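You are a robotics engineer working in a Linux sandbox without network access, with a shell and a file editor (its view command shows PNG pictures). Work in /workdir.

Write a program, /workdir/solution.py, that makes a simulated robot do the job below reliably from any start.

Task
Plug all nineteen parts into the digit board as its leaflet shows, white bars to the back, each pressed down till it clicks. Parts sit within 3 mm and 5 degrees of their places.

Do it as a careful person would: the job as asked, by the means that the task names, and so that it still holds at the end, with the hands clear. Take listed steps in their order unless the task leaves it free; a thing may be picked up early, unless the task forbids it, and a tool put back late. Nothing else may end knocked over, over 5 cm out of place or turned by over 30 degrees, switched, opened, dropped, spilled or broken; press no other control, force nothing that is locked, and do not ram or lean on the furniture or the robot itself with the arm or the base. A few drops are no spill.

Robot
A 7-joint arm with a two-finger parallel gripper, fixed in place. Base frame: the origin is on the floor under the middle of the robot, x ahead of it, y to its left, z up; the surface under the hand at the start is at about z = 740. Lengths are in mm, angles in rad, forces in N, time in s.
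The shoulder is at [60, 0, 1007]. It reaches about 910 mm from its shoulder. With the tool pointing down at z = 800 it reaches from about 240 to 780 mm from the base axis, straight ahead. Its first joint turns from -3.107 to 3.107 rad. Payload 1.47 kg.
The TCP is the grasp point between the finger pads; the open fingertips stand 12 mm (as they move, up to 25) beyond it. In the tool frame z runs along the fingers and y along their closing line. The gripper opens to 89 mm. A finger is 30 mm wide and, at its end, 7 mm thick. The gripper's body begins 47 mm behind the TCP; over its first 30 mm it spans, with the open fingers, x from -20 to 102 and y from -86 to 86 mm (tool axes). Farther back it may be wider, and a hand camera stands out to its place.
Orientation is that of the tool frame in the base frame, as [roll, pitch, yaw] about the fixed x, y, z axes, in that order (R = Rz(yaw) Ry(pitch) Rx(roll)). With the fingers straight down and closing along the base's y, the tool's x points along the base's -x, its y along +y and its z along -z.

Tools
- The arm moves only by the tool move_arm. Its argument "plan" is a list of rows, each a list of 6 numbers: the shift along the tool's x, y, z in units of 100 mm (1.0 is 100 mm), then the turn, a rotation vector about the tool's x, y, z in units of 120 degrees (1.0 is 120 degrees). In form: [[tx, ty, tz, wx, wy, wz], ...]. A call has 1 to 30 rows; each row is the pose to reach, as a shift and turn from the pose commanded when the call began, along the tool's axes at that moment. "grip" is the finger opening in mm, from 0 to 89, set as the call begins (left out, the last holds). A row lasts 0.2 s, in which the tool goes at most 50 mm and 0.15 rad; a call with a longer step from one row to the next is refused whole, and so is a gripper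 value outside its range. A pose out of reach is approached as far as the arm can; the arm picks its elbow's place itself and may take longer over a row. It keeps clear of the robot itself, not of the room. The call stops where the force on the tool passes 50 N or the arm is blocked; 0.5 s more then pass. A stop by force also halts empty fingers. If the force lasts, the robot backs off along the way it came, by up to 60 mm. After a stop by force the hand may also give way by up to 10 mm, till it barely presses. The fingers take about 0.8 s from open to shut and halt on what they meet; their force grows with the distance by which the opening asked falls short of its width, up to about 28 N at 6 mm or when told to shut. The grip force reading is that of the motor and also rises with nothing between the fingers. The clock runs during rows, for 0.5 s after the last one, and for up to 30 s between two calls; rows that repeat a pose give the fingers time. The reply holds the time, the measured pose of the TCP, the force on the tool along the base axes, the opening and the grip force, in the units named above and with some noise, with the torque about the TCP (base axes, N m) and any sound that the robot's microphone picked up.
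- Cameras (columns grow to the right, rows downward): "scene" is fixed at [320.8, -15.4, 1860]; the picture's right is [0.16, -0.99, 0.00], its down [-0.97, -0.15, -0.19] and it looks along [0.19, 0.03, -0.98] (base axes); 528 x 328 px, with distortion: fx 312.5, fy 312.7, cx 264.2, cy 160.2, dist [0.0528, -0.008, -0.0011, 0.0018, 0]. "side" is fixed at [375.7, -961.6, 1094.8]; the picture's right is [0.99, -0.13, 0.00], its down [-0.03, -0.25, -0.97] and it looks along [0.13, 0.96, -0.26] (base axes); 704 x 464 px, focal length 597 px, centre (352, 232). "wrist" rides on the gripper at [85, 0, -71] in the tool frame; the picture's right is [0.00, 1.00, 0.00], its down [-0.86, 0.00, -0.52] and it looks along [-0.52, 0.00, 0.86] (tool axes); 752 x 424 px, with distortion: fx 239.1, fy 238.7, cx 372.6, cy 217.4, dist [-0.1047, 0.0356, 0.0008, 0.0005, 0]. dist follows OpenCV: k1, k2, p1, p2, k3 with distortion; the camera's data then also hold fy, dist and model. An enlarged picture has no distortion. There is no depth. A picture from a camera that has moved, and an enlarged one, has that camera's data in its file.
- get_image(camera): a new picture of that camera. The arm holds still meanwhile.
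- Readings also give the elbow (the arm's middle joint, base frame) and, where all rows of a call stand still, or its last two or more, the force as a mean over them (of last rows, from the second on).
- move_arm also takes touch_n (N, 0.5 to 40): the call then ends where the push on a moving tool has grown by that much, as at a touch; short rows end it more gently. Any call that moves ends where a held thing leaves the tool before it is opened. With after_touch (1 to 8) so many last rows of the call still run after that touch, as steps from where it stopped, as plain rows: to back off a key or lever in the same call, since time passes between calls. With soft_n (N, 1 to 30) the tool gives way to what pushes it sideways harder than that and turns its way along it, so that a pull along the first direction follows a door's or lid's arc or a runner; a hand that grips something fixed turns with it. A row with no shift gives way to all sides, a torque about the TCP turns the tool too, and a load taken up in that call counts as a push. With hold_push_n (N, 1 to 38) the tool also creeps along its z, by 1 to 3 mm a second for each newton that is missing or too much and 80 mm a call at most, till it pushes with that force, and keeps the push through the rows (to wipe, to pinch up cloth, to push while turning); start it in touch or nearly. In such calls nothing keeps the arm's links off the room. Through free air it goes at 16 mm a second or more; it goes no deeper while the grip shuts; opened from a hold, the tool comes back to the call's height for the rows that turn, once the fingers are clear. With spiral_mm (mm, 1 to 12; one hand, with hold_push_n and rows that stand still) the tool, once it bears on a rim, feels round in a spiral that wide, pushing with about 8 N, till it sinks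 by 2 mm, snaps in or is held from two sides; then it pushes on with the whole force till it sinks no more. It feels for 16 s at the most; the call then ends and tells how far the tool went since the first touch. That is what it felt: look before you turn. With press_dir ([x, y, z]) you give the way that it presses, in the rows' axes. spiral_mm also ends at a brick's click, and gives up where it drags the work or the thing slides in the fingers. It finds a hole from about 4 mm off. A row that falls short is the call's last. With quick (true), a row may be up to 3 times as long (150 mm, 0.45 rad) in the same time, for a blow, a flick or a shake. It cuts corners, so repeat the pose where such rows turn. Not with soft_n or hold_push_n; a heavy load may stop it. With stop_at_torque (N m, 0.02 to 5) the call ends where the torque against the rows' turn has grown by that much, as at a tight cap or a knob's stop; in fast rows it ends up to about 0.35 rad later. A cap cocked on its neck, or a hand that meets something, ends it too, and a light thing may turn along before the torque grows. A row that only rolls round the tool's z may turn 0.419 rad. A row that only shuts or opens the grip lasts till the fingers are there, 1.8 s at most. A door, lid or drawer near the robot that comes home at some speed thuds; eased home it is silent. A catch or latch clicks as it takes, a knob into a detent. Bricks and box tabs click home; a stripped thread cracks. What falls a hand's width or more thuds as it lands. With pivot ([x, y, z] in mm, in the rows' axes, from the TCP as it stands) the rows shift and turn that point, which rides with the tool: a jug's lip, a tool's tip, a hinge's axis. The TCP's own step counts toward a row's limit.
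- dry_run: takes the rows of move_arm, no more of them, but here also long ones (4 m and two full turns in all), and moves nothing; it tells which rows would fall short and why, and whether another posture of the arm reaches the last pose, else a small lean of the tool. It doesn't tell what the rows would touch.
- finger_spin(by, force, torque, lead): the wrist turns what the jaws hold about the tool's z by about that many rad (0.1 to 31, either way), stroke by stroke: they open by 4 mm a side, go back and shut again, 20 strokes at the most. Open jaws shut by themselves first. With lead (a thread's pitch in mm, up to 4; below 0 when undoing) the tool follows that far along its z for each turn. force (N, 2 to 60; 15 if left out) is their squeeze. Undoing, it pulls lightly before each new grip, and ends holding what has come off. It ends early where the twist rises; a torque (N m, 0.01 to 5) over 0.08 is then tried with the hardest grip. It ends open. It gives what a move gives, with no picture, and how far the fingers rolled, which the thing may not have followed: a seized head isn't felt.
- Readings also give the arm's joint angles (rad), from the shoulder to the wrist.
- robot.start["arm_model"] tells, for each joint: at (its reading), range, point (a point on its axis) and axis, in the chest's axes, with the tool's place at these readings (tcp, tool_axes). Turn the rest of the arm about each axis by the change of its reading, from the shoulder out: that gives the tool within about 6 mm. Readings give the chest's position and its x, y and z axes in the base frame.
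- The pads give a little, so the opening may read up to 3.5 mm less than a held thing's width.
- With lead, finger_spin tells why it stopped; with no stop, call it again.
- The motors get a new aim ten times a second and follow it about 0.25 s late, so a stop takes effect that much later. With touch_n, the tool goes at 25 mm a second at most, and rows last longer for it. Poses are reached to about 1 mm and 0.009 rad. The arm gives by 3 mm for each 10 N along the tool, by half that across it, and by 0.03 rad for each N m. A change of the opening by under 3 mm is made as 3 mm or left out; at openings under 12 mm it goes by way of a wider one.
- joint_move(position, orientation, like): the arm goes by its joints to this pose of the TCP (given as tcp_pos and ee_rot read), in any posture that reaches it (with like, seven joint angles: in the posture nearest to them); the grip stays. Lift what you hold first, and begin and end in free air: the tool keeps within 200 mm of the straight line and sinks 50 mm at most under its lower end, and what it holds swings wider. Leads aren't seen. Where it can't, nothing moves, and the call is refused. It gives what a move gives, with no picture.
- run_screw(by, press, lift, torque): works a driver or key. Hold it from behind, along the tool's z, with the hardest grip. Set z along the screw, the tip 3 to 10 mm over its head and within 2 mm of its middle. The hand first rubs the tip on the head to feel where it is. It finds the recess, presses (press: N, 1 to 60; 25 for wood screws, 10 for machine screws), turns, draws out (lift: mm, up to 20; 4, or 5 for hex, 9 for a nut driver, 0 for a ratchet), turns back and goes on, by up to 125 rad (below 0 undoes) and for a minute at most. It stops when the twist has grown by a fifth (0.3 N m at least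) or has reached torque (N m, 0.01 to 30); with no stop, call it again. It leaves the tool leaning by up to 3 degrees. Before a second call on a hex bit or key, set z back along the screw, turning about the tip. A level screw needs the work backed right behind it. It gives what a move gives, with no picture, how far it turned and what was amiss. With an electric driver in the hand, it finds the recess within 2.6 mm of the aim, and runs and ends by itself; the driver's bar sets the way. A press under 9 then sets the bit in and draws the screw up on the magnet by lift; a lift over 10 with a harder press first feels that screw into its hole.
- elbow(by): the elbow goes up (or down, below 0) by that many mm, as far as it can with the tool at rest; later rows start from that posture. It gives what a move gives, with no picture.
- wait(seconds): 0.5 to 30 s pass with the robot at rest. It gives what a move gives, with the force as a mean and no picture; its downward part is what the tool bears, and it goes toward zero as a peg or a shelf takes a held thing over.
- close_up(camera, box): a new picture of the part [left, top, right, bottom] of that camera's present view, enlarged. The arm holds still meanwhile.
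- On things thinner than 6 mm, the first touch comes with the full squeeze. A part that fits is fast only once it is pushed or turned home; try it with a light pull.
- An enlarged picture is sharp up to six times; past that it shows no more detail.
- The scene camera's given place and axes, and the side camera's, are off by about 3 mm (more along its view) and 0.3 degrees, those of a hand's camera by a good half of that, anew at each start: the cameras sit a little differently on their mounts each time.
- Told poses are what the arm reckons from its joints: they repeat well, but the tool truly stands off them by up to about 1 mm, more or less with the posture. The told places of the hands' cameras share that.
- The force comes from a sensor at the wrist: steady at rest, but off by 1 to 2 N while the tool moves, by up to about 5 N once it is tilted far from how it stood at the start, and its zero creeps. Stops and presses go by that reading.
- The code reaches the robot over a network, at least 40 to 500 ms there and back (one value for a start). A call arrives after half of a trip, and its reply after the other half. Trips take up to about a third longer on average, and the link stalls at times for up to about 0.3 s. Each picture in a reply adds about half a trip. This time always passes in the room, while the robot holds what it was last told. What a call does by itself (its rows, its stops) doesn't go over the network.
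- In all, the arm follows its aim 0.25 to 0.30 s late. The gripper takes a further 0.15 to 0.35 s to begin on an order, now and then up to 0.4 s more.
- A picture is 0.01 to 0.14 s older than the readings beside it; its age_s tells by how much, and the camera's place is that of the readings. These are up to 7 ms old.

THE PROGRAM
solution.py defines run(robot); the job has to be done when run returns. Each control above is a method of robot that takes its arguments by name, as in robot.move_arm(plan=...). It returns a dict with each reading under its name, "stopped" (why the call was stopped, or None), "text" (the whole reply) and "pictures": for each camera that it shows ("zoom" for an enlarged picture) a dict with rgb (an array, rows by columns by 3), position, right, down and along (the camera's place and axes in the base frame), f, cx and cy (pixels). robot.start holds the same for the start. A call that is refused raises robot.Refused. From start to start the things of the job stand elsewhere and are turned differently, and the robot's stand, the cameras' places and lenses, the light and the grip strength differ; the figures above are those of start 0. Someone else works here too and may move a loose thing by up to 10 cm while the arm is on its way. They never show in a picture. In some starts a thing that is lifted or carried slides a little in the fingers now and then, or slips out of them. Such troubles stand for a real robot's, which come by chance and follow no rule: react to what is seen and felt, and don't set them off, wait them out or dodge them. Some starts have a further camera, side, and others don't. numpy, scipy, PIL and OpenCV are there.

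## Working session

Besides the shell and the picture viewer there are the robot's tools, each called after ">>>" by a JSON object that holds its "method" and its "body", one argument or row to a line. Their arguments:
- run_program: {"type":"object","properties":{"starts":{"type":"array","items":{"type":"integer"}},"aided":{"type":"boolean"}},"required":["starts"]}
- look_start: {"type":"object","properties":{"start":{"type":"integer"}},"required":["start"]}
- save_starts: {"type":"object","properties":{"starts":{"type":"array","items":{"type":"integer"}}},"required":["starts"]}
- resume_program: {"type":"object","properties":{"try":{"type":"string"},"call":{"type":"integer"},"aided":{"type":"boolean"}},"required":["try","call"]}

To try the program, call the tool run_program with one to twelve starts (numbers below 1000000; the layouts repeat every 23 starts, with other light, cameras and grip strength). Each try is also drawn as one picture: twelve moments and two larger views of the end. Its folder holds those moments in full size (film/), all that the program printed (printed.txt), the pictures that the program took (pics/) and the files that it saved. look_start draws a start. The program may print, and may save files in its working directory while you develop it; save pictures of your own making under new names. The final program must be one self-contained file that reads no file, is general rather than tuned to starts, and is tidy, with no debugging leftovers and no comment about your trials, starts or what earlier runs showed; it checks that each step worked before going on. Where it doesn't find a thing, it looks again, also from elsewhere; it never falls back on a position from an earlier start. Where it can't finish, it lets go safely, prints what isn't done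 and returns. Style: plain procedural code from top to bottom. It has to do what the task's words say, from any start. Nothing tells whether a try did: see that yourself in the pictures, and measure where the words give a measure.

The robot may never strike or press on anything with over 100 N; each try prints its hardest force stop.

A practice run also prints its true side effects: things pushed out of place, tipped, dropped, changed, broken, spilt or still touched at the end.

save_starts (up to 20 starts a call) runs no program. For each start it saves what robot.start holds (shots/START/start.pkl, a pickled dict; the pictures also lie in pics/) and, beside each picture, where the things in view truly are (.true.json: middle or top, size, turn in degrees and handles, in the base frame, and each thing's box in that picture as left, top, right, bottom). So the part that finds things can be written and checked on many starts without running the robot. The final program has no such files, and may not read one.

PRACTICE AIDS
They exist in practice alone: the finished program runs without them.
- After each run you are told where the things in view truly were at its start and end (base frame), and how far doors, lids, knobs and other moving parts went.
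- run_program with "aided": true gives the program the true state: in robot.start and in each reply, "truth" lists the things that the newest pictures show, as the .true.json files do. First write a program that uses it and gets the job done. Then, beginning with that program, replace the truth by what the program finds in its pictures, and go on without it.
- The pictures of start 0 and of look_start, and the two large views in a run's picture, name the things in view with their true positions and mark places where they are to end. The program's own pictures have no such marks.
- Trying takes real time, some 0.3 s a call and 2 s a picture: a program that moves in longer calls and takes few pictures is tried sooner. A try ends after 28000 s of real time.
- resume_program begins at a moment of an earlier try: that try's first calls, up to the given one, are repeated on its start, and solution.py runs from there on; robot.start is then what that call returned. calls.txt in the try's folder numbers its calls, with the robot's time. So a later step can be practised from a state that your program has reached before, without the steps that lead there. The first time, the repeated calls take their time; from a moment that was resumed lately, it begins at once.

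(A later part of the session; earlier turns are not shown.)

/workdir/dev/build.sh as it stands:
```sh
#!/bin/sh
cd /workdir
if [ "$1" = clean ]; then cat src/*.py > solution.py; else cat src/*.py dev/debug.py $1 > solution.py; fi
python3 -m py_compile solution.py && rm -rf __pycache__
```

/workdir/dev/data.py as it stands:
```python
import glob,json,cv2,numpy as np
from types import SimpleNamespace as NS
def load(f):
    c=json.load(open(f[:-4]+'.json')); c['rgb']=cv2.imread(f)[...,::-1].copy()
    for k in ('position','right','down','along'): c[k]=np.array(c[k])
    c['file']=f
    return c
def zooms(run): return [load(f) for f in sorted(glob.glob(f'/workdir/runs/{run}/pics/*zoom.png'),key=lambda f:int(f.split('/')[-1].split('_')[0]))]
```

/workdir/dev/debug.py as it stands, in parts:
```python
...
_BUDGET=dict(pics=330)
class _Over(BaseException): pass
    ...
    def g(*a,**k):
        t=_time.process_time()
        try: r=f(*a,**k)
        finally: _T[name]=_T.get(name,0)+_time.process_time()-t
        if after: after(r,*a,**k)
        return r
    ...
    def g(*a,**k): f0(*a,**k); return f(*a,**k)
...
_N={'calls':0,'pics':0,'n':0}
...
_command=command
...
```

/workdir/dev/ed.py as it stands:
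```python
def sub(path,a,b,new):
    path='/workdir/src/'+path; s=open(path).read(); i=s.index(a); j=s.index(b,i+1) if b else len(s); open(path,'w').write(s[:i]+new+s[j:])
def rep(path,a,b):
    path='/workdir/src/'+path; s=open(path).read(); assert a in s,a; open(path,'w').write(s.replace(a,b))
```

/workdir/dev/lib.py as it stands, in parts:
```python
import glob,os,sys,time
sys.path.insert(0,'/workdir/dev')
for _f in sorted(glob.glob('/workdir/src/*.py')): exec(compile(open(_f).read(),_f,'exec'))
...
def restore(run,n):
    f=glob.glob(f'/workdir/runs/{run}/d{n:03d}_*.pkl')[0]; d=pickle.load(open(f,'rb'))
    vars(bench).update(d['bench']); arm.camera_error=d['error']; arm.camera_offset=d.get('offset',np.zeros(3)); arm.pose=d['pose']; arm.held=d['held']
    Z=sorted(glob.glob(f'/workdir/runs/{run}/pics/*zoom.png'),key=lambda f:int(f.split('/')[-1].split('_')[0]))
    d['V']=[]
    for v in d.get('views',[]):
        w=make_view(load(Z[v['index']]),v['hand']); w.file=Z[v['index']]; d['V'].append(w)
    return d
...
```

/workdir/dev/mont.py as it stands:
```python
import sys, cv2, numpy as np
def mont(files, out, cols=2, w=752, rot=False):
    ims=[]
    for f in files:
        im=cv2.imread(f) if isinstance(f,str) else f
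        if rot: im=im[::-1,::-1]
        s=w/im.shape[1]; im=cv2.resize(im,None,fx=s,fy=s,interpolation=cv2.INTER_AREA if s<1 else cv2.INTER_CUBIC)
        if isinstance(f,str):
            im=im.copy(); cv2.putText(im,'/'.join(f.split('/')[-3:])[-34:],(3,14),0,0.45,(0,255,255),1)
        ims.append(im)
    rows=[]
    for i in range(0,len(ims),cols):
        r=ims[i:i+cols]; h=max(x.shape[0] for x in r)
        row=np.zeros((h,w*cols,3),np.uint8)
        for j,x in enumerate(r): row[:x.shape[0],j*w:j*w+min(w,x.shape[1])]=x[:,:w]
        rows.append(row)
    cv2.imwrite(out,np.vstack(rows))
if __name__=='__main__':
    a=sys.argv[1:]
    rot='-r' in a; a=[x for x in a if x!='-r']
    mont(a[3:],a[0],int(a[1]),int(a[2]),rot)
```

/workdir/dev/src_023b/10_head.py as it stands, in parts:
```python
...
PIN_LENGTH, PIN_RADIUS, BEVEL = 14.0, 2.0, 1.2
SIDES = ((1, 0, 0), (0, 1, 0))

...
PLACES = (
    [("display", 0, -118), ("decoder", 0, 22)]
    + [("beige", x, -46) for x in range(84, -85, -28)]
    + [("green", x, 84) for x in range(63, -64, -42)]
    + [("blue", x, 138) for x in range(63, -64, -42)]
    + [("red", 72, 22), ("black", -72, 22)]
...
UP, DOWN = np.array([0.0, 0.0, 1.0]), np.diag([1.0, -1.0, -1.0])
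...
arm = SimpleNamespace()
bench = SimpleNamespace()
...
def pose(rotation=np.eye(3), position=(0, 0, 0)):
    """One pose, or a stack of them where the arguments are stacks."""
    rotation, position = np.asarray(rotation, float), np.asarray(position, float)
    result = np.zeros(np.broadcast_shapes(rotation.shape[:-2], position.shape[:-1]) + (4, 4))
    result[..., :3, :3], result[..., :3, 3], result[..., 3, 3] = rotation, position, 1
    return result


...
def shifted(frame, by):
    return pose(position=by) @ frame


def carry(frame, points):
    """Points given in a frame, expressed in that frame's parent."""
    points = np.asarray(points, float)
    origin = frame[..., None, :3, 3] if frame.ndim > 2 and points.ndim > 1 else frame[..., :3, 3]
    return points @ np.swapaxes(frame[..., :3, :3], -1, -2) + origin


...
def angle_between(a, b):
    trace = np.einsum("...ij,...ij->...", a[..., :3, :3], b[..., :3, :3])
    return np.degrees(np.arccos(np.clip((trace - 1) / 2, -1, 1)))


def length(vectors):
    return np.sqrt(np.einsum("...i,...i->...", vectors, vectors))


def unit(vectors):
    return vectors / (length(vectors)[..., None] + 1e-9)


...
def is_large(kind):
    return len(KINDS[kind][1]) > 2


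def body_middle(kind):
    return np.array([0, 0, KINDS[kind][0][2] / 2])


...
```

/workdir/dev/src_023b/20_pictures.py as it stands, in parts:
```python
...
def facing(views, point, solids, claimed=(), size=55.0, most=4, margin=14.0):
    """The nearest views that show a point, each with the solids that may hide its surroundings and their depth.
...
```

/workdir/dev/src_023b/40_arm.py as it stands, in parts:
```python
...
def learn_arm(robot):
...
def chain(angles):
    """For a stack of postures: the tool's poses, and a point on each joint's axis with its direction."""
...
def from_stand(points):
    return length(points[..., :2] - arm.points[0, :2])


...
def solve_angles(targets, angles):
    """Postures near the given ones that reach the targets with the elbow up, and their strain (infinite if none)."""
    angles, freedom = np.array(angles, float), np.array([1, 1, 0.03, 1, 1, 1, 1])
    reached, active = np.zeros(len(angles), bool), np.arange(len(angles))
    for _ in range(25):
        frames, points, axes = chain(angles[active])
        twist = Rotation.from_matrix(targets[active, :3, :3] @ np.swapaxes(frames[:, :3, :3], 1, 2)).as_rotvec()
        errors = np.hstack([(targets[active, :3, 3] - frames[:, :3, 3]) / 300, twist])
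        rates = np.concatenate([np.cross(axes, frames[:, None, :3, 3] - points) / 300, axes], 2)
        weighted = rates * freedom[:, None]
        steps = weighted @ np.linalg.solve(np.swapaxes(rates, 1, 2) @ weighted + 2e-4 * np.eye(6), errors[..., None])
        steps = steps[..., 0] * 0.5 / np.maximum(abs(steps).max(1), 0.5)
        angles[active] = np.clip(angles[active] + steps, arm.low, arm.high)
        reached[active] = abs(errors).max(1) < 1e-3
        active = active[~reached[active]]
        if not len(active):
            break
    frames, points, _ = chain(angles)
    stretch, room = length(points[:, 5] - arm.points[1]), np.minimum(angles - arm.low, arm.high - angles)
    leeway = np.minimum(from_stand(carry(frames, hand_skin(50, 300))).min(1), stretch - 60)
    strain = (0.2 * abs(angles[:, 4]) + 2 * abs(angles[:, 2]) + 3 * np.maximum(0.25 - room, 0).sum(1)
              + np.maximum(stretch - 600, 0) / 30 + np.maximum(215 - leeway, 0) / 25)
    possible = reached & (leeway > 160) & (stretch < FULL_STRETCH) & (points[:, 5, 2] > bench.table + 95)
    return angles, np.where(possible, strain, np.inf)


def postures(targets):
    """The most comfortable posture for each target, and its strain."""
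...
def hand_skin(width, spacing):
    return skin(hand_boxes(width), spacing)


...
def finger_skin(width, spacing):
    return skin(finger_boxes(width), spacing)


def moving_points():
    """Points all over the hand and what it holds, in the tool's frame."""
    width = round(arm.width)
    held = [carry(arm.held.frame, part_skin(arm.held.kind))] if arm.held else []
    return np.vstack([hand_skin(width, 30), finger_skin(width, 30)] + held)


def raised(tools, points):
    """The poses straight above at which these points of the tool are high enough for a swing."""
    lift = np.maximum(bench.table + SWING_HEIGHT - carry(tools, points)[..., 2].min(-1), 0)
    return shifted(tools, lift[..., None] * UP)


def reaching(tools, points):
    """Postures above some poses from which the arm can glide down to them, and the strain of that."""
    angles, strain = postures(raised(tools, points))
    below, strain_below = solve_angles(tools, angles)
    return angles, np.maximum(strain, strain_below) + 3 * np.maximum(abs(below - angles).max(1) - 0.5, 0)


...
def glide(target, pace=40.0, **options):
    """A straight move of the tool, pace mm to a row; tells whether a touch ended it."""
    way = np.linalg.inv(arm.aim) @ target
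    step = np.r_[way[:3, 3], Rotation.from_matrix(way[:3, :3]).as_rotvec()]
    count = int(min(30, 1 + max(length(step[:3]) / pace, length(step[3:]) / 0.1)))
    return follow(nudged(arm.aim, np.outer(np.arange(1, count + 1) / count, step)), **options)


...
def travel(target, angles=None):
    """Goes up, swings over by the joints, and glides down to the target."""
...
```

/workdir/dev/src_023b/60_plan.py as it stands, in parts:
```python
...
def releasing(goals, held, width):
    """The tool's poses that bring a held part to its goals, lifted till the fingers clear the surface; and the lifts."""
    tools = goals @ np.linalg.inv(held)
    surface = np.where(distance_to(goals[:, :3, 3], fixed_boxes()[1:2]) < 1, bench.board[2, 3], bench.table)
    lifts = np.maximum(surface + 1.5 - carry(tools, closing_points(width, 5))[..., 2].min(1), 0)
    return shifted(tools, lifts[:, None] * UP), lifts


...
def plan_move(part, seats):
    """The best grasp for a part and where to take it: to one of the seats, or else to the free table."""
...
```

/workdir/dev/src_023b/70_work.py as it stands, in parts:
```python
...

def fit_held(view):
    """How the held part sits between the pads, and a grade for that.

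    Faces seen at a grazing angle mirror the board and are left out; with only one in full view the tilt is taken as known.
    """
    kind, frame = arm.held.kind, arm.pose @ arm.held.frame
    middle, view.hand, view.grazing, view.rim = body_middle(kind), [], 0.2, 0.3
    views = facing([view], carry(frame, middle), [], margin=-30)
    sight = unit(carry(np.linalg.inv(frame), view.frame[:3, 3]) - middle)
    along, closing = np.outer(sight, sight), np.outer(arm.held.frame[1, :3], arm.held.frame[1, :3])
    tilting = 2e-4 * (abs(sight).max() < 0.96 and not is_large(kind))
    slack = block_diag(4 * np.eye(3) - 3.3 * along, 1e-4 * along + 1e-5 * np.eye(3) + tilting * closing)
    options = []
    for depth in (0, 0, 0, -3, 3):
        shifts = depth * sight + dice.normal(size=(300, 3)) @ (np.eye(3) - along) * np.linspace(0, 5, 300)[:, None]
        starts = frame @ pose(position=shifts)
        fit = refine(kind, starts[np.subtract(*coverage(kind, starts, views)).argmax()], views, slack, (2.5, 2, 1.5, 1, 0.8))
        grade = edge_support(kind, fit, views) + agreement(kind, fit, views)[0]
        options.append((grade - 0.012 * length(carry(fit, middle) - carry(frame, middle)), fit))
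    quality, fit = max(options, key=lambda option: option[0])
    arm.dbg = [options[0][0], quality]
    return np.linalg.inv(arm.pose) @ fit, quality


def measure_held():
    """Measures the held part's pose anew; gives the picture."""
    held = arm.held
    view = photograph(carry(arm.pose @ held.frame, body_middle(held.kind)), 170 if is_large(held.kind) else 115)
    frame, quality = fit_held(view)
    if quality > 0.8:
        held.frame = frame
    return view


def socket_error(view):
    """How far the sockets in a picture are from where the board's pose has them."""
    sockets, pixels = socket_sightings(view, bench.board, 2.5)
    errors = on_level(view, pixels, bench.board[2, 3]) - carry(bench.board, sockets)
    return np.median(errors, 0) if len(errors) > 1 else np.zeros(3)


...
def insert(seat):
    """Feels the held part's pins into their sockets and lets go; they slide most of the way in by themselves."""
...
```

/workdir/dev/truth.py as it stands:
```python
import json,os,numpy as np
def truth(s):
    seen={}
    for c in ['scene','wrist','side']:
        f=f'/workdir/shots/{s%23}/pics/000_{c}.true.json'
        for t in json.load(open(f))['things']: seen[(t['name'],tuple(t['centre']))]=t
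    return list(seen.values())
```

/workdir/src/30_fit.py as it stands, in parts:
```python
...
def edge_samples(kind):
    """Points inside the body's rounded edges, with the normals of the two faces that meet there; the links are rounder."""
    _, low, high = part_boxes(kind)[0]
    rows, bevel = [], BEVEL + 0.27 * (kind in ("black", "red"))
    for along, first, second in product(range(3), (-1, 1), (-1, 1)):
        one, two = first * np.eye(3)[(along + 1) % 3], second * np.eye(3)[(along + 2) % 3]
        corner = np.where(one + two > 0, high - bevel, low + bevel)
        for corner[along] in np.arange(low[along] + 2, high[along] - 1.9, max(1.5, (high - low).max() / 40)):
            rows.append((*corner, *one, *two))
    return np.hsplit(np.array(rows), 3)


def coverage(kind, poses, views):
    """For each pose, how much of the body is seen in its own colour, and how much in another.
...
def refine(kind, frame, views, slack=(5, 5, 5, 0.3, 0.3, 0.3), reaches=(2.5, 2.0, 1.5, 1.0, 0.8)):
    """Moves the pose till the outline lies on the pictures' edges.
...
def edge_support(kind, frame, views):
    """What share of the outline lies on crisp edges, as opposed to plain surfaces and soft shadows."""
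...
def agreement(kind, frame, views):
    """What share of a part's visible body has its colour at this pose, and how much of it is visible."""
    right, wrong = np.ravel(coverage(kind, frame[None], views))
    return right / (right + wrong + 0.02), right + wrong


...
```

View /tmp/o.png

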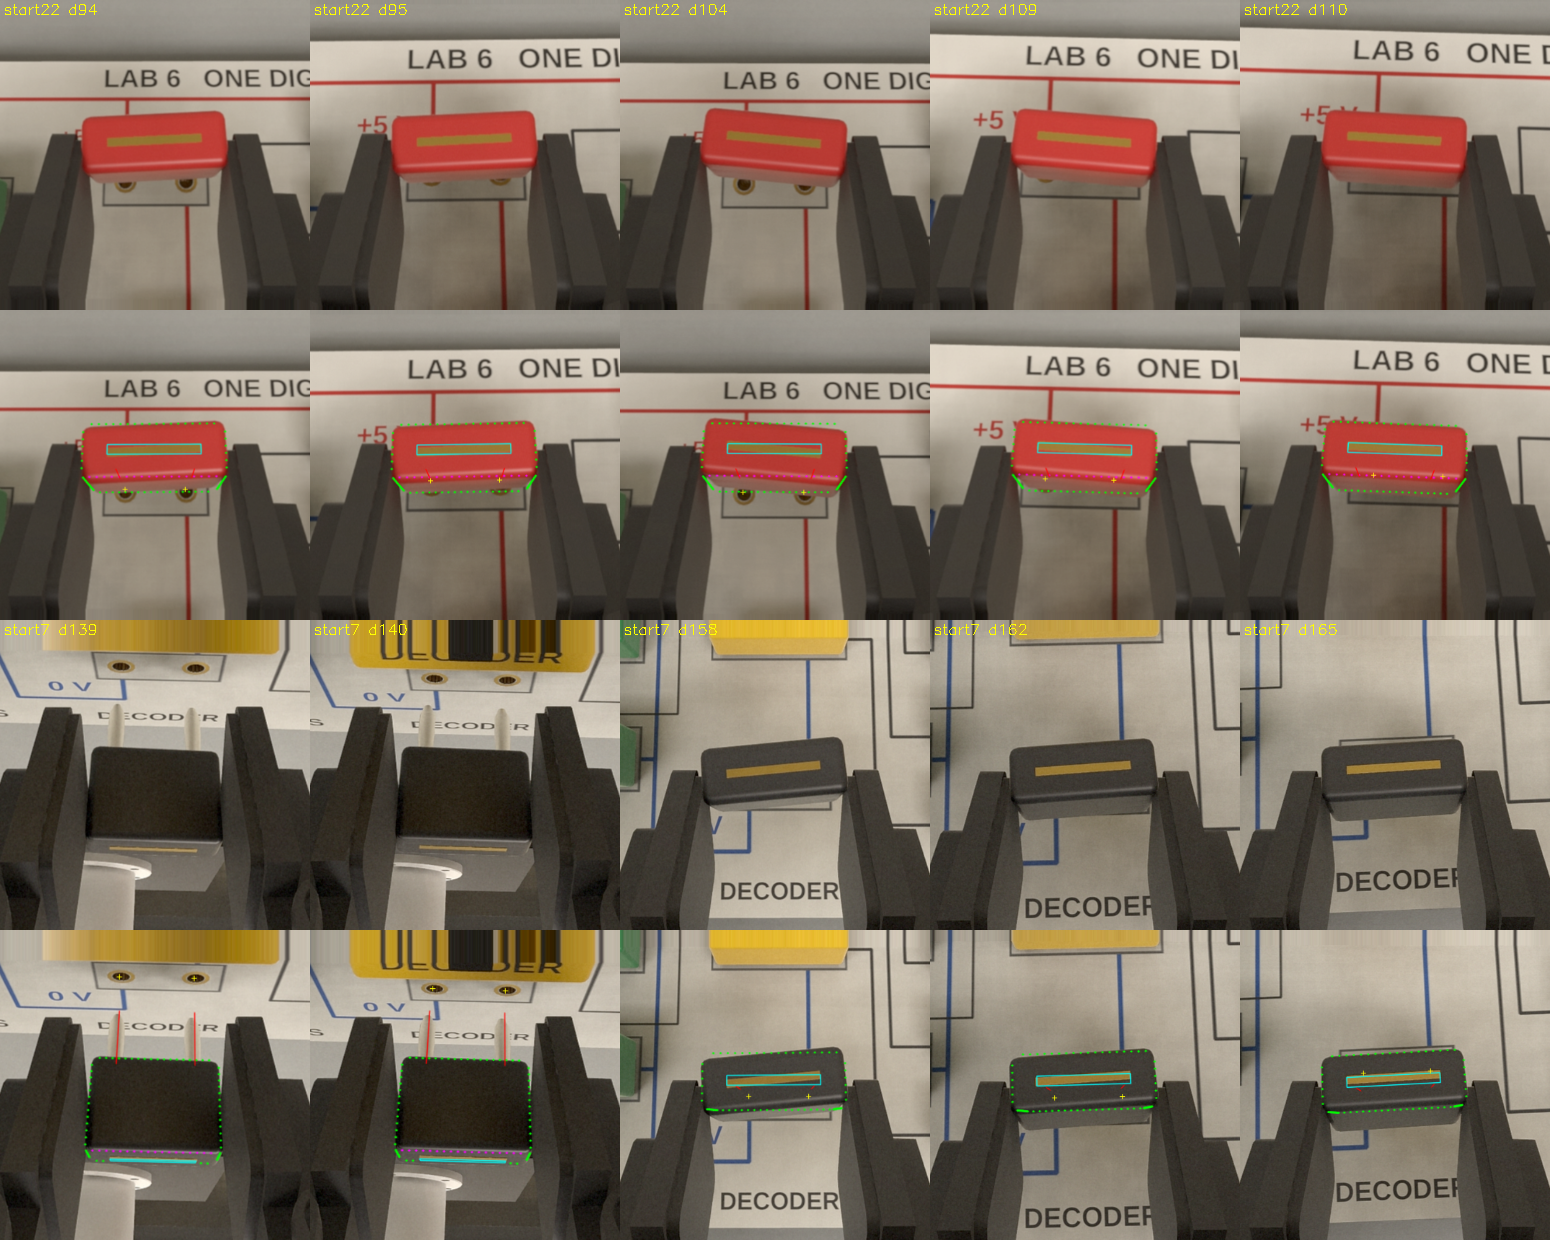

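```bash
cd /workdir; export OMP_NUM_THREADS=1; cat dev/p6.py | head -40; grep -n "out of reach" -B3 runs/023_*/printed.txt | grep plan | cut -c1-150
```

```text
# plan for all hard parts in all layouts
from lib import *
from multiprocessing import Pool
RUNS=sorted(glob.glob('/workdir/runs/019_*')+glob.glob('/workdir/runs/02[012]_*'),key=lambda r:int(r.split('start')[1])%23)
def setup(run):
    s=int(run.split('start')[1])%23
    learn_arm(SimpleNamespace(start=pickle.load(open(f'/workdir/shots/{s}/start.pkl','rb'))))
    d=pickle.load(open(f'/tmp/sv_{run}.pkl','rb')); vars(bench).update(d['bench']); return s
def lean(t): return round(np.degrees(np.arccos(min(1,-t[2,2]))))
def job(r):
    run=r.split('/')[-1]; s=setup(run); out=[f'L{s} {run}']
    for p in bench.parts:
        if p.quality<LIKELY: continue
        c=min([g.cost for g in possible_grasps(p,4.5,loose_boxes(p))],default=99)
        if c<=6: continue
        t=time.time(); x,y=[(x,y) for k,x,y in PLACES if k==p.kind][0]
        m=plan_move(p,seats_of(p.kind,bench.board@pose(position=(x,y,0)))); t1=time.time()-t
        l=f'  {p.kind} {p.middle.round()} r{from_stand(p.middle):.0f} {p.frame[2,:3]} c{c:.1f} '
        l+= 'NONE' if m is None else f'{"plug" if m.plugs else "stage"} {m.cost:.1f}({m.grasp.cost:.1f}) w{m.grasp.width} lean{lean(m.grasp.tool)} cl{m.grasp.held[1,:3]}'
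        l+=f' {t1:.0f}s'
        if m is None or m.grasp.cost>8:
            t=time.time(); d=plan_drag(p); l+=' DRAG '+('NONE' if d is None else f'{d.cost:.1f} {d.way.round()[:2]} lean{lean(d.tool)}')+f' {time.time()-t:.0f}s'
        out.append(l)
    return '\n'.join(out)
if __name__=='__main__':
    R=[r for r in RUNS if len(sys.argv)<2 or str(int(r.split('start')[1])%23) in sys.argv[1:]]
    with Pool(2) as p:
        for l in p.imap(job,R): print(l,flush=True)
runs/023_start16/printed.txt-222-  plan d116 plug cost 5.1 (1.7) w32 o41.0 lean 30/60 over 7.9 
runs/023_start16/printed.txt-225-  plan d118 plug cost 5.0 (1.6) w32 o41.0 lean 30/60 over 7.9 
runs/023_start22/printed.txt-281-  plan d140 plug cost 6.5 (3.1) w30 o39.0 lean 30/60 over 7.7 
runs/023_start22/printed.txt-286-  plan d142 plug cost 5.3 (2.1) w30 o39.0 lean 30/60 over 6.4 
runs/023_start22/printed.txt-289-  plan d144 plug cost 6.2 (3.0) w30 o39.0 lean 28/60 over 5.9 
runs/023_start22/printed.txt-358-  plan d179 plug cost 5.7 (2.5) w30 o39.0 lean 30/60 over 6.4 
runs/023_start22/printed.txt-366-  plan d181 plug cost 6.6 (3.1) w30 o39.0 lean 33/60 over 7.7 
runs/023_start22/printed.txt-391-  plan d193 plug cost 16.2 (12.8) w30 o39.0 lean 34/60 over 7.7 
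runs/023_start5/printed.txt-227-  plan d113 plug cost 5.1 (1.7) w32 o41.0 lean 30/60 over 7.9 
runs/023_start5/printed.txt-230-  plan d115 plug cost 5.0 (1.6) w32 o41.0 lean 30/60 over 7.9 
runs/023_start7/printed.txt-164-  plan d86 plug cost 4.1 (1.5) w32 o41.0 lean 30/60 over 2.2 
runs/023_start7/printed.txt-167-  plan d88 plug cost 4.2 (1.5) w32 o41.0 lean 30/60 over 2.2 
runs/023_start7/printed.txt-173-  plan d91 plug cost 4.5 (1.9) w32 o41.0 lean 30/60 over 2.2 
runs/023_start7/printed.txt-179-  plan d93 plug cost 4.1 (1.5) w32 o41.0 lean 30/60 over 2.2 
runs/023_start7/printed.txt-182-  plan d95 plug cost 4.8 (1.4) w32 o41.0 lean 45/45 over 4.6 
runs/023_start7/printed.txt-296-  plan d155 plug cost 11.0 (7.5) w30 o39.0 lean 29/60 over 7.7 
runs/023_start7/printed.txt-343-  plan d177 plug cost 6.2 (3.0) w30 o39.0 lean 27/60 over 5.9 
runs/023_start7/printed.txt-375-  plan d193 plug cost 11.4 (8.2) w30 o39.0 lean 28/60 over 5.9 
```

```bash
cd /workdir; export OMP_NUM_THREADS=1; cat > dev/p8.py <<'E'
from lib import *
for run,n in (('023_start16',116),('023_start22',140),('023_start7',86),('023_start7',95)):
    s=int(run.split('start')[1])%23
    learn_arm(SimpleNamespace(start=pickle.load(open(f'/workdir/shots/{s}/start.pkl','rb'))))
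    d=restore(run,n); part=[p for p in bench.parts if np.allclose(p.frame,d['part'].frame)][0]
    m=plan_move(part,d['seats']); g=m.grasp
    arm.held=SimpleNamespace(kind=part.kind,frame=g.held); arm.width=g.width
    (tool,),(lift,)=releasing(m.goal[None],g.held,g.width)
    print(run,n,m.cost,m.plugs,tool[:3,3],tool[:3,2],tool[:3,0],lift)
    for h in (0,10,20,30,41,50,60,70,90):
        t=shifted(m.goal,h*UP)@np.linalg.inv(g.held); a,st=postures(t[None]); fr,pts,_=chain(a)
        print('  ',h,a[0],st,length(pts[0,5]-arm.points[1]).round(),from_stand(carry(fr,hand_skin(50,300))).min().round(),length(fr[0,:3,3]-t[:3,3]).round(1))
    t=shifted(m.goal,41*UP)@np.linalg.inv(g.held)
    print('   planner raised',(raised(tool,np.vstack([finger_skin(g.width+10,50),45*UP]))-tool)[2,3]+lift,'travel',(raised(t,moving_points())-t)[2,3]+41,reaching(t[None],moving_points())[1])
print(arm.low,arm.high)
E
python3 dev/p8.py
```

```text
023_start16 116 5.056547476525346 True [502.67  -1.35 790.87] [ 0.87 -0.   -0.5 ] [ 0.5  -0.    0.87] 7.887495357409193
   0 [-0.01  0.74 -0.    2.76 -0.   -1.4  -0.  ] [1.61] 253.0 185.0 0.0
   10 [-0.01  0.69 -0.    2.78 -0.   -1.37 -0.  ] [1.59] 247.0 185.0 0.0
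   20 [-0.01  0.64 -0.    2.8  -0.   -1.34 -0.  ] [1.76] 241.0 185.0 0.0
   30 [-0.01  0.59 -0.    2.82 -0.   -1.31 -0.  ] [1.96] 235.0 185.0 0.0
   41 [-0.01  0.53 -0.    2.84 -0.01 -1.28 -0.  ] [2.17] 228.0 185.0 0.0
   50 [-0.01  0.49 -0.    2.86 -0.01 -1.25 -0.  ] [2.35] 224.0 185.0 0.0
   60 [ 0.    0.43 -0.01  2.87 -0.01 -1.21  0.  ] [inf] 219.0 185.0 0.0
   70 [ 0.    0.38 -0.01  2.89 -0.01 -1.17  0.  ] [inf] 214.0 185.0 0.0
   90 [ 0.    0.27 -0.01  2.92 -0.01 -1.09  0.  ] [inf] 206.0 185.0 0.0
   planner raised 53.94860576451572 travel 62.0 [inf]
023_start22 140 6.527305154883052 True [492.4  -68.23 791.83] [ 0.87 -0.   -0.5 ] [ 0.5  -0.    0.87] 7.686533462287002
   0 [-0.32  0.73 -0.    2.76 -0.28 -1.38 -0.11] [2.17] 252.0 172.0 0.0
   10 [-0.32  0.68 -0.    2.78 -0.29 -1.35 -0.1 ] [2.16] 246.0 172.0 0.0
   20 [-0.32  0.63 -0.    2.8  -0.29 -1.33 -0.09] [2.14] 240.0 172.0 0.0
   30 [-0.32  0.58 -0.    2.82 -0.3  -1.3  -0.08] [2.12] 234.0 172.0 0.0
   41 [-0.33  0.53 -0.01  2.84 -0.3  -1.26 -0.07] [2.22] 228.0 172.0 0.0
   50 [-0.33  0.48 -0.01  2.86 -0.31 -1.23 -0.06] [2.43] 223.0 172.0 0.0
   60 [-0.17  0.43 -0.17  2.87 -0.34 -1.22  0.02] [2.93] 220.0 172.0 0.0
   70 [-0.16  0.38 -0.19  2.88 -0.36 -1.18  0.03] [inf] 216.0 172.0 0.0
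   90 [-0.24 -0.15  0.04  2.71  2.77  0.48 -2.9 ] [3.45] 266.0 172.0 0.0
   planner raised 53.79504676762008 travel 62.0 [inf]
023_start7 86 4.122837575586642 True [504.38  -5.53 791.36] [ 0.87 -0.   -0.5 ] [ 0.5  -0.    0.87] 2.1913429403987266
   0 [-0.03  0.71 -0.    2.77 -0.02 -1.38 -0.01] [1.55] 250.0 186.0 0.0
   10 [-0.03  0.66 -0.    2.79 -0.02 -1.35 -0.01] [1.6] 244.0 186.0 0.0
   20 [-0.03  0.61 -0.    2.81 -0.02 -1.32 -0.01] [1.81] 238.0 186.0 0.0
   30 [-0.03  0.56 -0.    2.83 -0.02 -1.29 -0.01] [2.01] 232.0 186.0 0.0
   41 [-0.03  0.5  -0.    2.85 -0.02 -1.25 -0.01] [2.21] 226.0 186.0 0.0
   50 [-0.03  0.45 -0.    2.86 -0.02 -1.22 -0.  ] [2.44] 222.0 186.0 0.0
   60 [ 0.01  0.4  -0.04  2.88 -0.03 -1.18  0.01] [inf] 217.0 186.0 0.0
   70 [ 0.01  0.34 -0.04  2.89 -0.03 -1.14  0.01] [inf] 213.0 186.0 0.0
   90 [ 0.02  0.23 -0.05  2.92 -0.04 -1.06  0.01] [inf] 205.0 186.0 0.0
   planner raised 48.25245334750525 travel 62.0 [inf]
023_start7 95 4.823409531974674 True [505.37  -5.53 794.06] [ 0.71 -0.   -0.71] [ 0.71 -0.    0.71] 4.581475438869575
   0 [-0.04  0.4   0.02  2.81 -0.02 -0.85 -0.01] [1.69] 238.0 222.0 0.0
   10 [-0.05  0.35  0.02  2.82 -0.02 -0.81 -0.01] [1.89] 234.0 222.0 0.0
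   20 [-0.05  0.3   0.03  2.83 -0.02 -0.77 -0.01] [2.08] 230.0 222.0 0.0
   30 [-0.06  0.25  0.03  2.85 -0.02 -0.73 -0.01] [2.25] 227.0 222.0 0.0
   41 [-0.06  0.19  0.03  2.86 -0.02 -0.69 -0.01] [2.4] 224.0 222.0 0.0
   50 [-0.05  0.14  0.02  2.86 -0.03 -0.65  0.  ] [2.48] 222.0 222.0 0.0
   60 [-0.04  0.09  0.01  2.87 -0.03 -0.61  0.01] [2.55] 220.0 222.0 0.0
   70 [ 0.02  0.05 -0.05  2.87 -0.04 -0.56  0.02] [inf] 219.0 222.0 0.0
   90 [ 0.01 -0.05 -0.04  2.88 -0.04 -0.47  0.02] [inf] 217.0 222.0 0.0
   planner raised 54.933279262238784 travel 61.999999999999886 [inf]
[-2.9  -1.87 -2.9   0.1  -2.9  -1.51 -2.9 ] [2.9  1.91 2.9  3.01 2.9  2.96 2.9 ]
```

```bash
cd /workdir; export OMP_NUM_THREADS=1; grep -n "STOP\|SLIP\|too badly\|didn't get" -B4 -A3 runs/023_start16/printed.txt runs/023_start8/printed.txt | cut -c1-260 | sed 's/runs.023_//; s/printed.txt//' | head -120
```

```text
start16/-82-  held d45 [-0.49  0.04  0.02] [ 0.07  0.85 -0.16] [1.58 1.69] w 32.1 sockets [-1.08 -0.11]
start16/-83-  held d46 [ 0.63  0.11 -1.83] [ 0.04  1.29 -0.08] [1.51 1.56] w 32.1 sockets [0. 0.]
start16/-84-   touch 2.5 off [-0.12 -0.11  4.8 ] [-0.3, 0.5, 0.2]
start16/-85-   press 25 -0.3 [-4.3, 2.2, 24.9] 14.3 True
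start16/:86:   STOP stopped in row 4: the held thing left the tool; the commanded pose is now the measured one [556.7, -182.9, 822.6] [-0.1, 0.7, -0.4]
start16/-87-== beige [-56. -46.] t=660.6 call 365 pic 78 wall 1156
start16/-88-  close d47 2v beige [ 809. -432.  748.] q1.80 -> None
start16/-89-  close d48 2v beige [346. -33. 748.] q2.05 -> [346.  -33.1 748.2] q2.19 up[-1.    0.01  0.  ]
--
start16/-93-  held d50 [ 1.25  0.24 -2.05] [ 0.06  1.25 -0.18] [1.57 1.59] w 32.1 sockets [-0.7 -0. ]
start16/-94-  held d51 [-0.4  -0.34  0.74] [ 0.06  0.94 -0.15] [1.61 1.61] w 32.1 sockets [0. 0.]
start16/-95-   touch 2.5 off [0.28 0.07 5.  ] [-0.2, 0.7, 0.2]
start16/-96-   press 25 -0.3 [-3.3, 1.6, 24.5] 14.0 True
start16/:97:   STOP stopped in row 3: the held thing left the tool; the commanded pose is now the measured one [529.5, -183.4, 820.7] [-0.3, 0.8, -0.4]
start16/-98-== beige [-84. -46.] t=713.8 call 401 pic 85 wall 1238
start16/-99-   REFUSED it found no way there; nothing moved [ 255. -117. 1002.] [-0.54 -1.01 -0.    2.71  0.    1.36 -0.01] from [ 290. -372.  990.] [-1.03 -0.31  0.02  2.37  0.01  0.81 -0.01]
start16/-100-  trace [ 255. -117. 1002.]
--
start16/-127-  held d67 [ 0.04 -0.32  0.56] [-0.03 -0.66 -0.1 ] [1.64 1.69] w 32.1 sockets [-0.54 -0.33]
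start16/-128-  held d68 [0.03 0.31 0.14] [-0.   -0.53 -0.04] [1.66 1.66] w 32.1 sockets [0. 0.]
start16/-129-   touch 2.5 off [-0.22  0.15  4.9 ] [-0.1, 0.7, -0.2]
start16/-130-   press 25 -0.3 [-4.0, 2.2, 24.5] 14.0 True
start16/:131:   STOP stopped in row 4: the held thing left the tool; the commanded pose is now the measured one [501.1, -183.7, 824.5] [-0.5, 1.0, -0.6]
start16/-132-== green [63. 84.] t=903.2 call 518 pic 117 wall 1595
start16/-133-  close d69 2v green [456. -74. 749.] q2.11 -> [456.5 -74.3 749.1] q2.20 up[-1. -0.  0.]
start16/-134-  plan d70 stage cost 10.1 (5.3) w42 o50.0 lean 0/0 over 99.0 [ 363. -296.  749.]
--
start16/-242-   touch 6 off [-0.67 -0.22  8.19] [0.1, -2.4, -0.1]
start16/-243-  held d128 [-1.88 -0.2   2.68] [ 0.01  2.21 -0.12] [1.48 1.49] w 30.0 sockets [0. 0.]
start16/-244-   touch 6 off [-0.09  0.33  7.16] [0.0, -2.3, -0.4]
start16/-245-  held d129 [ 0.9  -0.04 -2.44] [ 0.02  1.97 -0.1 ] [1.59 1.62] w 30.0 sockets [-0.58 -0.1 ]
start16/:246:Trying again with the red part: the part sits too badly in the fingers.
start16/-247-  close d130 2v red [376. -37. 746.] q2.05 -> [375.9 -36.7 746.8] q2.11 up[-1.   -0.03  0.06]
start16/-248-  plan d131 plug cost 3.2 (2.2) w30 o39.0 lean 36/50 over 5.3 
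start16/-249-  held d132 [ 0.59 -0.15 -0.21] [-0.09 -0.01  0.41] [1.39 1.63] w 30.0 sockets [0. 0.]
--
start8/-90-  plan d48 plug cost 7.9 (2.2) w32 o41.0 lean 55/35 over 5.3 
start8/-91-   REFUSED it found no way there; nothing moved [484. -36. 852.] [ 0.24 -0.02 -0.14  2.52  2.15 -0.07  1.07] from [376. 158. 851.] [ 0.57 -0.23 -0.06  2.66 -0.22  0.67  2.01]
start8/-92-  trace [484. -36. 852.]
start8/-93-   SHORT [484.17 -35.71 851.78] [485.4, -35.8, 853.2] [2.3, 0.7, 1.1] [0.597, -0.026, -0.497, 2.508, 2.164, -0.082, 1.051] ["joints allow a turn about the tool's z of: [2.094, -4.189]"]
start8/:94:Trying again with the beige part: the hand didn't get where it was sent.
start8/:95:   STOP stopped in row 1: the arm was blocked; the commanded pose is now the measured one [496.4, -31.4, 864.1] [0.1, 4.3, -7.0]
start8/:96:While clearing the hand: the hand didn't get where it was sent.
start8/-97-   REFUSED it found no way there; nothing moved [473.  39. 893.] [ 0.41 -0.18 -0.28  2.5  -0.23  0.68  2.01] from [496. -31. 864.] [ 0.69 -0.06 -0.56  2.55  1.82 -0.09  1.42]
start8/-98-  trace [473.  39. 893.]
start8/-99-   SHORT [472.79  39.04 892.58] [483.2, 28.9, 915.9] [0.2, 0.1, -0.5] [0.351, -0.227, -0.25, 2.494, -0.239, 0.668, 2.007] ["joints allow a turn about the tool's z of: [1.047, -5.585]"]
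start8/:100:While clearing the hand: the hand didn't get where it was sent.
start8/-101-   touch 3 off [-0.3  -0.37  3.4 ] [-1.4, 0.0, 0.8]
start8/-102-  close d49 2v beige [ 373. -201.  751.] q2.05 -> [ 372.  -202.3  747.8] q2.15 up[-1. -0.  0.]
start8/-103-  plan d50 plug cost 8.2 (2.6) w32 o41.0 lean 55/35 over 5.3 
```

```bash
cd /workdir; grep -h "^Trying\|^While" runs/023_*/printed.txt | sed 's/Trying again with the [a-z]* part//' | sort | uniq -c | sort -rn; grep -n "didn't get" -B4 -A3 runs/023_start7/printed.txt | cut -c1-260; grep -h "REFUSED" runs/023_*/printed.txt | cut -c1-50 | sort | uniq -c
```

```text
     20 : the pins don't find the sockets.
     18 : a pose is out of reach.
      5 : the part slipped.
      2 While clearing the hand: the hand didn't get where it was sent.
      2 : the part isn't where it was.
      2 : the hand didn't get where it was sent.
      1 While clearing the hand: the part slipped.
      1 : the part sits too badly in the fingers.
111-  plan d58 stage cost 43.1 (32.8) w40 o48.0 lean 18/30 over 99.0 [357.  38. 757.]
112-  dragplan cost 20.0 way [-140.    0.    0.] lean 0
113-   touch 2.5 off [ 0.05 -0.54  3.33] [-0.3, -0.2, 0.6]
114-   press 4 -26.4 [0.0, -0.2, 0.4] 0.0 False
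115:Trying again with the beige part: the hand didn't get where it was sent.
116-  close d59 2v beige [ 387. -270.  748.] q2.05 -> [ 387.1 -270.3  747.6] q2.13 up[-1.  0.  0.]
117-  plan d60 plug cost 3.3 (1.9) w32 o41.0 lean 45/45 over 6.7 
118-  held d61 [ 0.74 -0.01  0.27] [-0.   -0.    0.01] [1.55 1.58] w 31.8 sockets [-0.29 -0.11]
     30    REFUSED it found no way there; nothing moved [ 
      3    REFUSED it found no way there; nothing moved [3
      8    REFUSED it found no way there; nothing moved [4
     17    REFUSED it found no way there; nothing moved [5
      3    REFUSED it found no way there; nothing moved [6
```

```bash
cd /workdir; export OMP_NUM_THREADS=1; cat > /tmp/e.py <<'E'
import sys; sys.path.insert(0,'/workdir/dev')
from ed import *
rep('40_arm.py','''    strain = (0.2 * abs(angles[:, 4]) + 2 * abs(angles[:, 2]) + 3 * np.maximum(0.25 - room, 0).sum(1)
              + np.maximum(stretch - 600, 0) / 30 + np.maximum(215 - leeway, 0) / 25)
    possible = reached & (leeway > 160) &''','''    twisted = abs(angles[:, 4])
    strain = (np.maximum(0.2 * twisted, 3 * twisted - 4.5) + 2 * abs(angles[:, 2]) + 3 * np.maximum(0.25 - room, 0).sum(1)
              + np.maximum(stretch - 600, 0) / 30 + np.maximum(215 - leeway, 0) / 25 + np.maximum(162 - leeway, 0) / 2)
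    possible = reached & (leeway > 148) &''')
sub('70_work.py','def fit_held','def measure_held','''def fit_held(view):
    """How the held part sits between the pads, and a grade for that.

    Faces seen at a grazing angle mirror the board and are left out; with only one in full view the tilt is taken as known.
    """
    kind, middle = arm.held.kind, body_middle(arm.held.kind)
    frame = arm.pose @ shifted(arm.held.frame, carry(arm.held.frame, middle) * (0, -1, 0))
    view.hand, view.grazing, view.rim = [], 0.2, 0.03 if kind in LINKS else 0.3
    views = facing([view], carry(frame, middle), [], margin=-30)
    sight, closing = unit(carry(np.linalg.inv(frame), view.frame[:3, 3]) - middle), arm.held.frame[1, :3]
    along, between = np.outer(sight, sight), np.outer(closing, closing)
    tilting = 2e-4 * (abs(sight).max() < 0.96 and not is_large(kind))
    slack = block_diag(4 * np.eye(3) - 3.3 * along - 3.7 * between, 1e-3 * along + 1e-5 * np.eye(3) + tilting * between)
    options = []
    for depth, reach in ((0, 0), (0, 12), (-3, 12), (3, 12)):
        starts = frame @ pose(position=depth * sight + np.outer(np.linspace(-reach, reach, 49), np.cross(sight, closing)))
        fit = refine(kind, starts[np.subtract(*coverage(kind, starts, views)).argmax()], views, slack, (2.5, 2, 1.5, 1, 0.8))
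        grade = edge_support(kind, fit, views) + agreement(kind, fit, views)[0]
        options.append((grade - 0.02 * length(carry(fit, middle) - carry(frame, middle)), fit))
    quality, fit = max(options, key=lambda option: option[0])
    arm.dbg = [options[0][0], quality]
    return np.linalg.inv(arm.pose) @ fit, quality


''')
rep('10_head.py','SIDES = ((1, 0, 0), (0, 1, 0))','SIDES, LINKS = ((1, 0, 0), (0, 1, 0)), ("red", "black")')
rep('30_fit.py','(kind in ("black", "red"))','(kind in LINKS)')
E
python3 /tmp/e.py; python3 dev/h9.py 022,023 redblack
```

```text
display 0 2 tries 0 prior [-0.7 -0.2] [0.9 0. ] old [ 0.3 -0.2] [0.6 0.5] new [0.1 0.1] [0.4 0.3] 
display 25 4 tries 0 prior [ 0.1 -0.2] [0.4 0.3] old [0.  0.2] [0.2 0.3] new [-0.   0.1] [0.2 0.3] 
decoder 0 1 tries 0 prior [0.8 0.3] [0. 0.] old [-0.4  0. ] [0. 0.] new [-0.4  0. ] [0. 0.] 
decoder 25 5 tries 0 prior [-0.1  0.1] [0.9 0.6] old [-0.3  0.6] [0.3 0.3] new [-0.3  0.5] [0.3 0.3] 
beige 0 40 tries 4 prior [0.3 0.2] [1.1 0.4] old [0.4 0.3] [0.8 0.4] new [0.6 0.3] [0.8 0.4] 
beige 25 1 tries 0 prior [-0.4  0.6] [0. 0.] old [0.1 0.9] [0. 0.] new [0.1 0.9] [0. 0.] 
beige 60 1 tries 0 prior [-0.   0.1] [0. 0.] old [-0.2  0.2] [0. 0.] new [-0.2  0.2] [0. 0.] 
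green 0 22 tries 4 prior [0.7 0.2] [1.2 0.4] old [0.6 0.4] [0.6 0.5] new [0.6 0.4] [0.5 0.5] 
green 60 2 tries 0 prior [0.2 0.1] [0.1 0.4] old [0.5 0.1] [0.3 0.2] new [-0.6  0.2] [1.5 0.1] 
blue 0 20 tries 3 prior [0.4 0.1] [0.5 0.4] old [0.  0.3] [0.6 0.3] new [0.  0.3] [0.6 0.3] 
blue 60 4 tries 1 prior [0.2 0. ] [0.4 0.4] old [0.4 0.2] [0.2 0.2] new [0.4 0.2] [0.2 0.2] 
black 0 2 tries 0 prior [0.1 0.5] [0.2 0.2] old [-0.2  0.4] [0.  0.1] new [-0.   0.4] [0.3 0. ] 
black 60 4 tries 0 prior [0.5 0. ] [1.7 0.3] old [0.2 0.1] [0.5 0.1] new [1.2 0. ] [0.8 0.1] 
red 0 5 tries 2 prior [-0.2 -0. ] [0.9 0.3] old [-0.2 -0. ] [0.7 0.3] new [-0.3  0.1] [0.6 0.3] 
red 60 1 tries 1 prior [0. 0.] [0. 0.] old [1.4 0.3] [0. 0.] new [1.8 0.4] [0. 0.] 
('023_start13', 99, 5, 'red') 11 [-1.   0.1] [-1.1 -0.2] [-1.1 -0.1] 1.65
('023_start13', 116, 2, 'black') 70 [0.6 0.2] [-0.1  0.1] [0.5 0.1] 1.84
('023_start16', 132, 2, 'red') 10 [-0.1  0.3] [-0.7  0.5] [-0.7  0.6] 1.63
('023_start16', 160, 2, 'black') 6 [0.2 0.7] [-0.2  0.3] [-0.3  0.4] 1.58
('023_start22', 134, 5, 'red') 70 [0. 0.] [1.4 0.3] [1.8 0.4] 1.58
('023_start22', 196, 2, 'black') 70 [-1.8 -0.1] [-0.2 -0. ] [ 0.2 -0.1] 1.77
('023_start5', 122, 2, 'red') 6 [-1.2 -0.2] [-0.4 -0.2] [-0.5 -0.3] 1.44
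('023_start5', 126, 2, 'black') 20 [-0.1  0.2] [-0.2  0.4] [0.3 0.5] 1.82
('023_start7', 128, 2, 'red') 6 [-0.2  0.1] [ 0.2 -0.1] [ 0.2 -0.1] 1.49
('023_start7', 216, 2, 'black') 70 [0.2 0.4] [1. 0.] [ 1.8 -0. ] 1.81
('023_start8', 106, 4, 'red') 17 [ 1.3 -0.4] [ 0.9 -0.1] [0.7 0.4] 1.74
('023_start8', 112, 2, 'black') 75 [ 2.9 -0.4] [-0.1  0.2] [2.2 0.2] 1.71
```

```bash
cd /workdir; export OMP_NUM_THREADS=1; cat > dev/x3.py <<'E'

_BUDGET['pics']=200
def _trial(seat,mode,along,across):
    held, width, hover = arm.held, round(arm.held.width), (PIN_LENGTH + 5) * UP
    closing=arm.aim[:3,1]
    goal = shifted(seat, _E['err'] + along * np.cross(closing, UP) + across * closing)
    (tool,), (lift,) = releasing(goal[None], held.frame, width)
    tool = shifted(tool, max(0, 3 - lift) * UP)
    above = shifted(goal, hover) @ np.linalg.inv(held.frame)
    glide(above, 5, touch_n=5)
    t0=_N['t']
    touched=glide(tool, 2.5, touch_n=6 if mode=='A' else 3)
    def where():
        f=np.linalg.inv(seat)@arm.pose@held.frame; tip=carry(f,(0,0,-12)); d=seat[:3,:3]@tip-_E['err']
        return f"h {f[2,3]:.1f} along {d@np.cross(closing,UP):.1f} across {d@closing:.1f} turn {angle_between(arm.pose,tool):.1f}"
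    msg=f"TRIAL {held.kind} {mode} {along} {across} lift {max(lift,3):.1f}: {where()}"
    if touched and mode!='A':
        down=(-arm.aim[2,:3]).tolist()
        opt=dict(B=dict(soft_n=1,hold_push_n=8),C=dict(spiral_mm=4,hold_push_n=8),D=dict(hold_push_n=12))[mode]
        r=_command(arm.robot.move_arm,arm.aim,plan=[[0.0]*6]*(8 if mode!='C' else 2),press_dir=down,**opt); _N['t']=r['t']
        msg+=' -> '+where()+f" F {r['ft_force']} dt {r['t']-t0:.1f} stopped {r['stopped']} "+' / '.join(l for l in r['text'].split('\n') if 'feel' in l or 'spiral' in l or 'felt' in l or 'sank' in l or l.startswith('heard'))
        if mode=='C' and not _E.get('shown'): _E['shown']=1; print(r['text'])
        arm.aim=arm.pose
    print(msg)
    glide(shifted(arm.aim,(above[2,3]-arm.aim[2,3])*UP),7)
    if mode!='A': measure_held()
_E={}
_insert=insert
def insert(seat):
    held, hover = arm.held, (PIN_LENGTH + 7) * UP
    travel(shifted(seat, hover + 20 * UP) @ np.linalg.inv(held.frame))
    _E['err']=socket_error(measure_held())
    if not _E.get(held.kind):
        _E[held.kind]=1
        for a,b in ((0,0),(1,0),(-1,0),(2,0),(-2,0),(0,1.5),(0,-1.5)): _trial(seat,'A',a,b)
        measure_held()
        for mode in 'BC':
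            for a,b in ((2,0),(-2,0),(0,2))+((3.5,0),(-3.5,0))*(mode=='C'): _trial(seat,mode,a,b)
    _insert(seat)
def places_left():
    return [(k,bench.board@pose(position=(x,y,0))) for k,x,y in (PLACES[-2],PLACES[-1],PLACES[4])] if not bench.plugged else []
def check_board(): pass
E
sh dev/build.sh dev/x3.py
```

```text
(no output)
```

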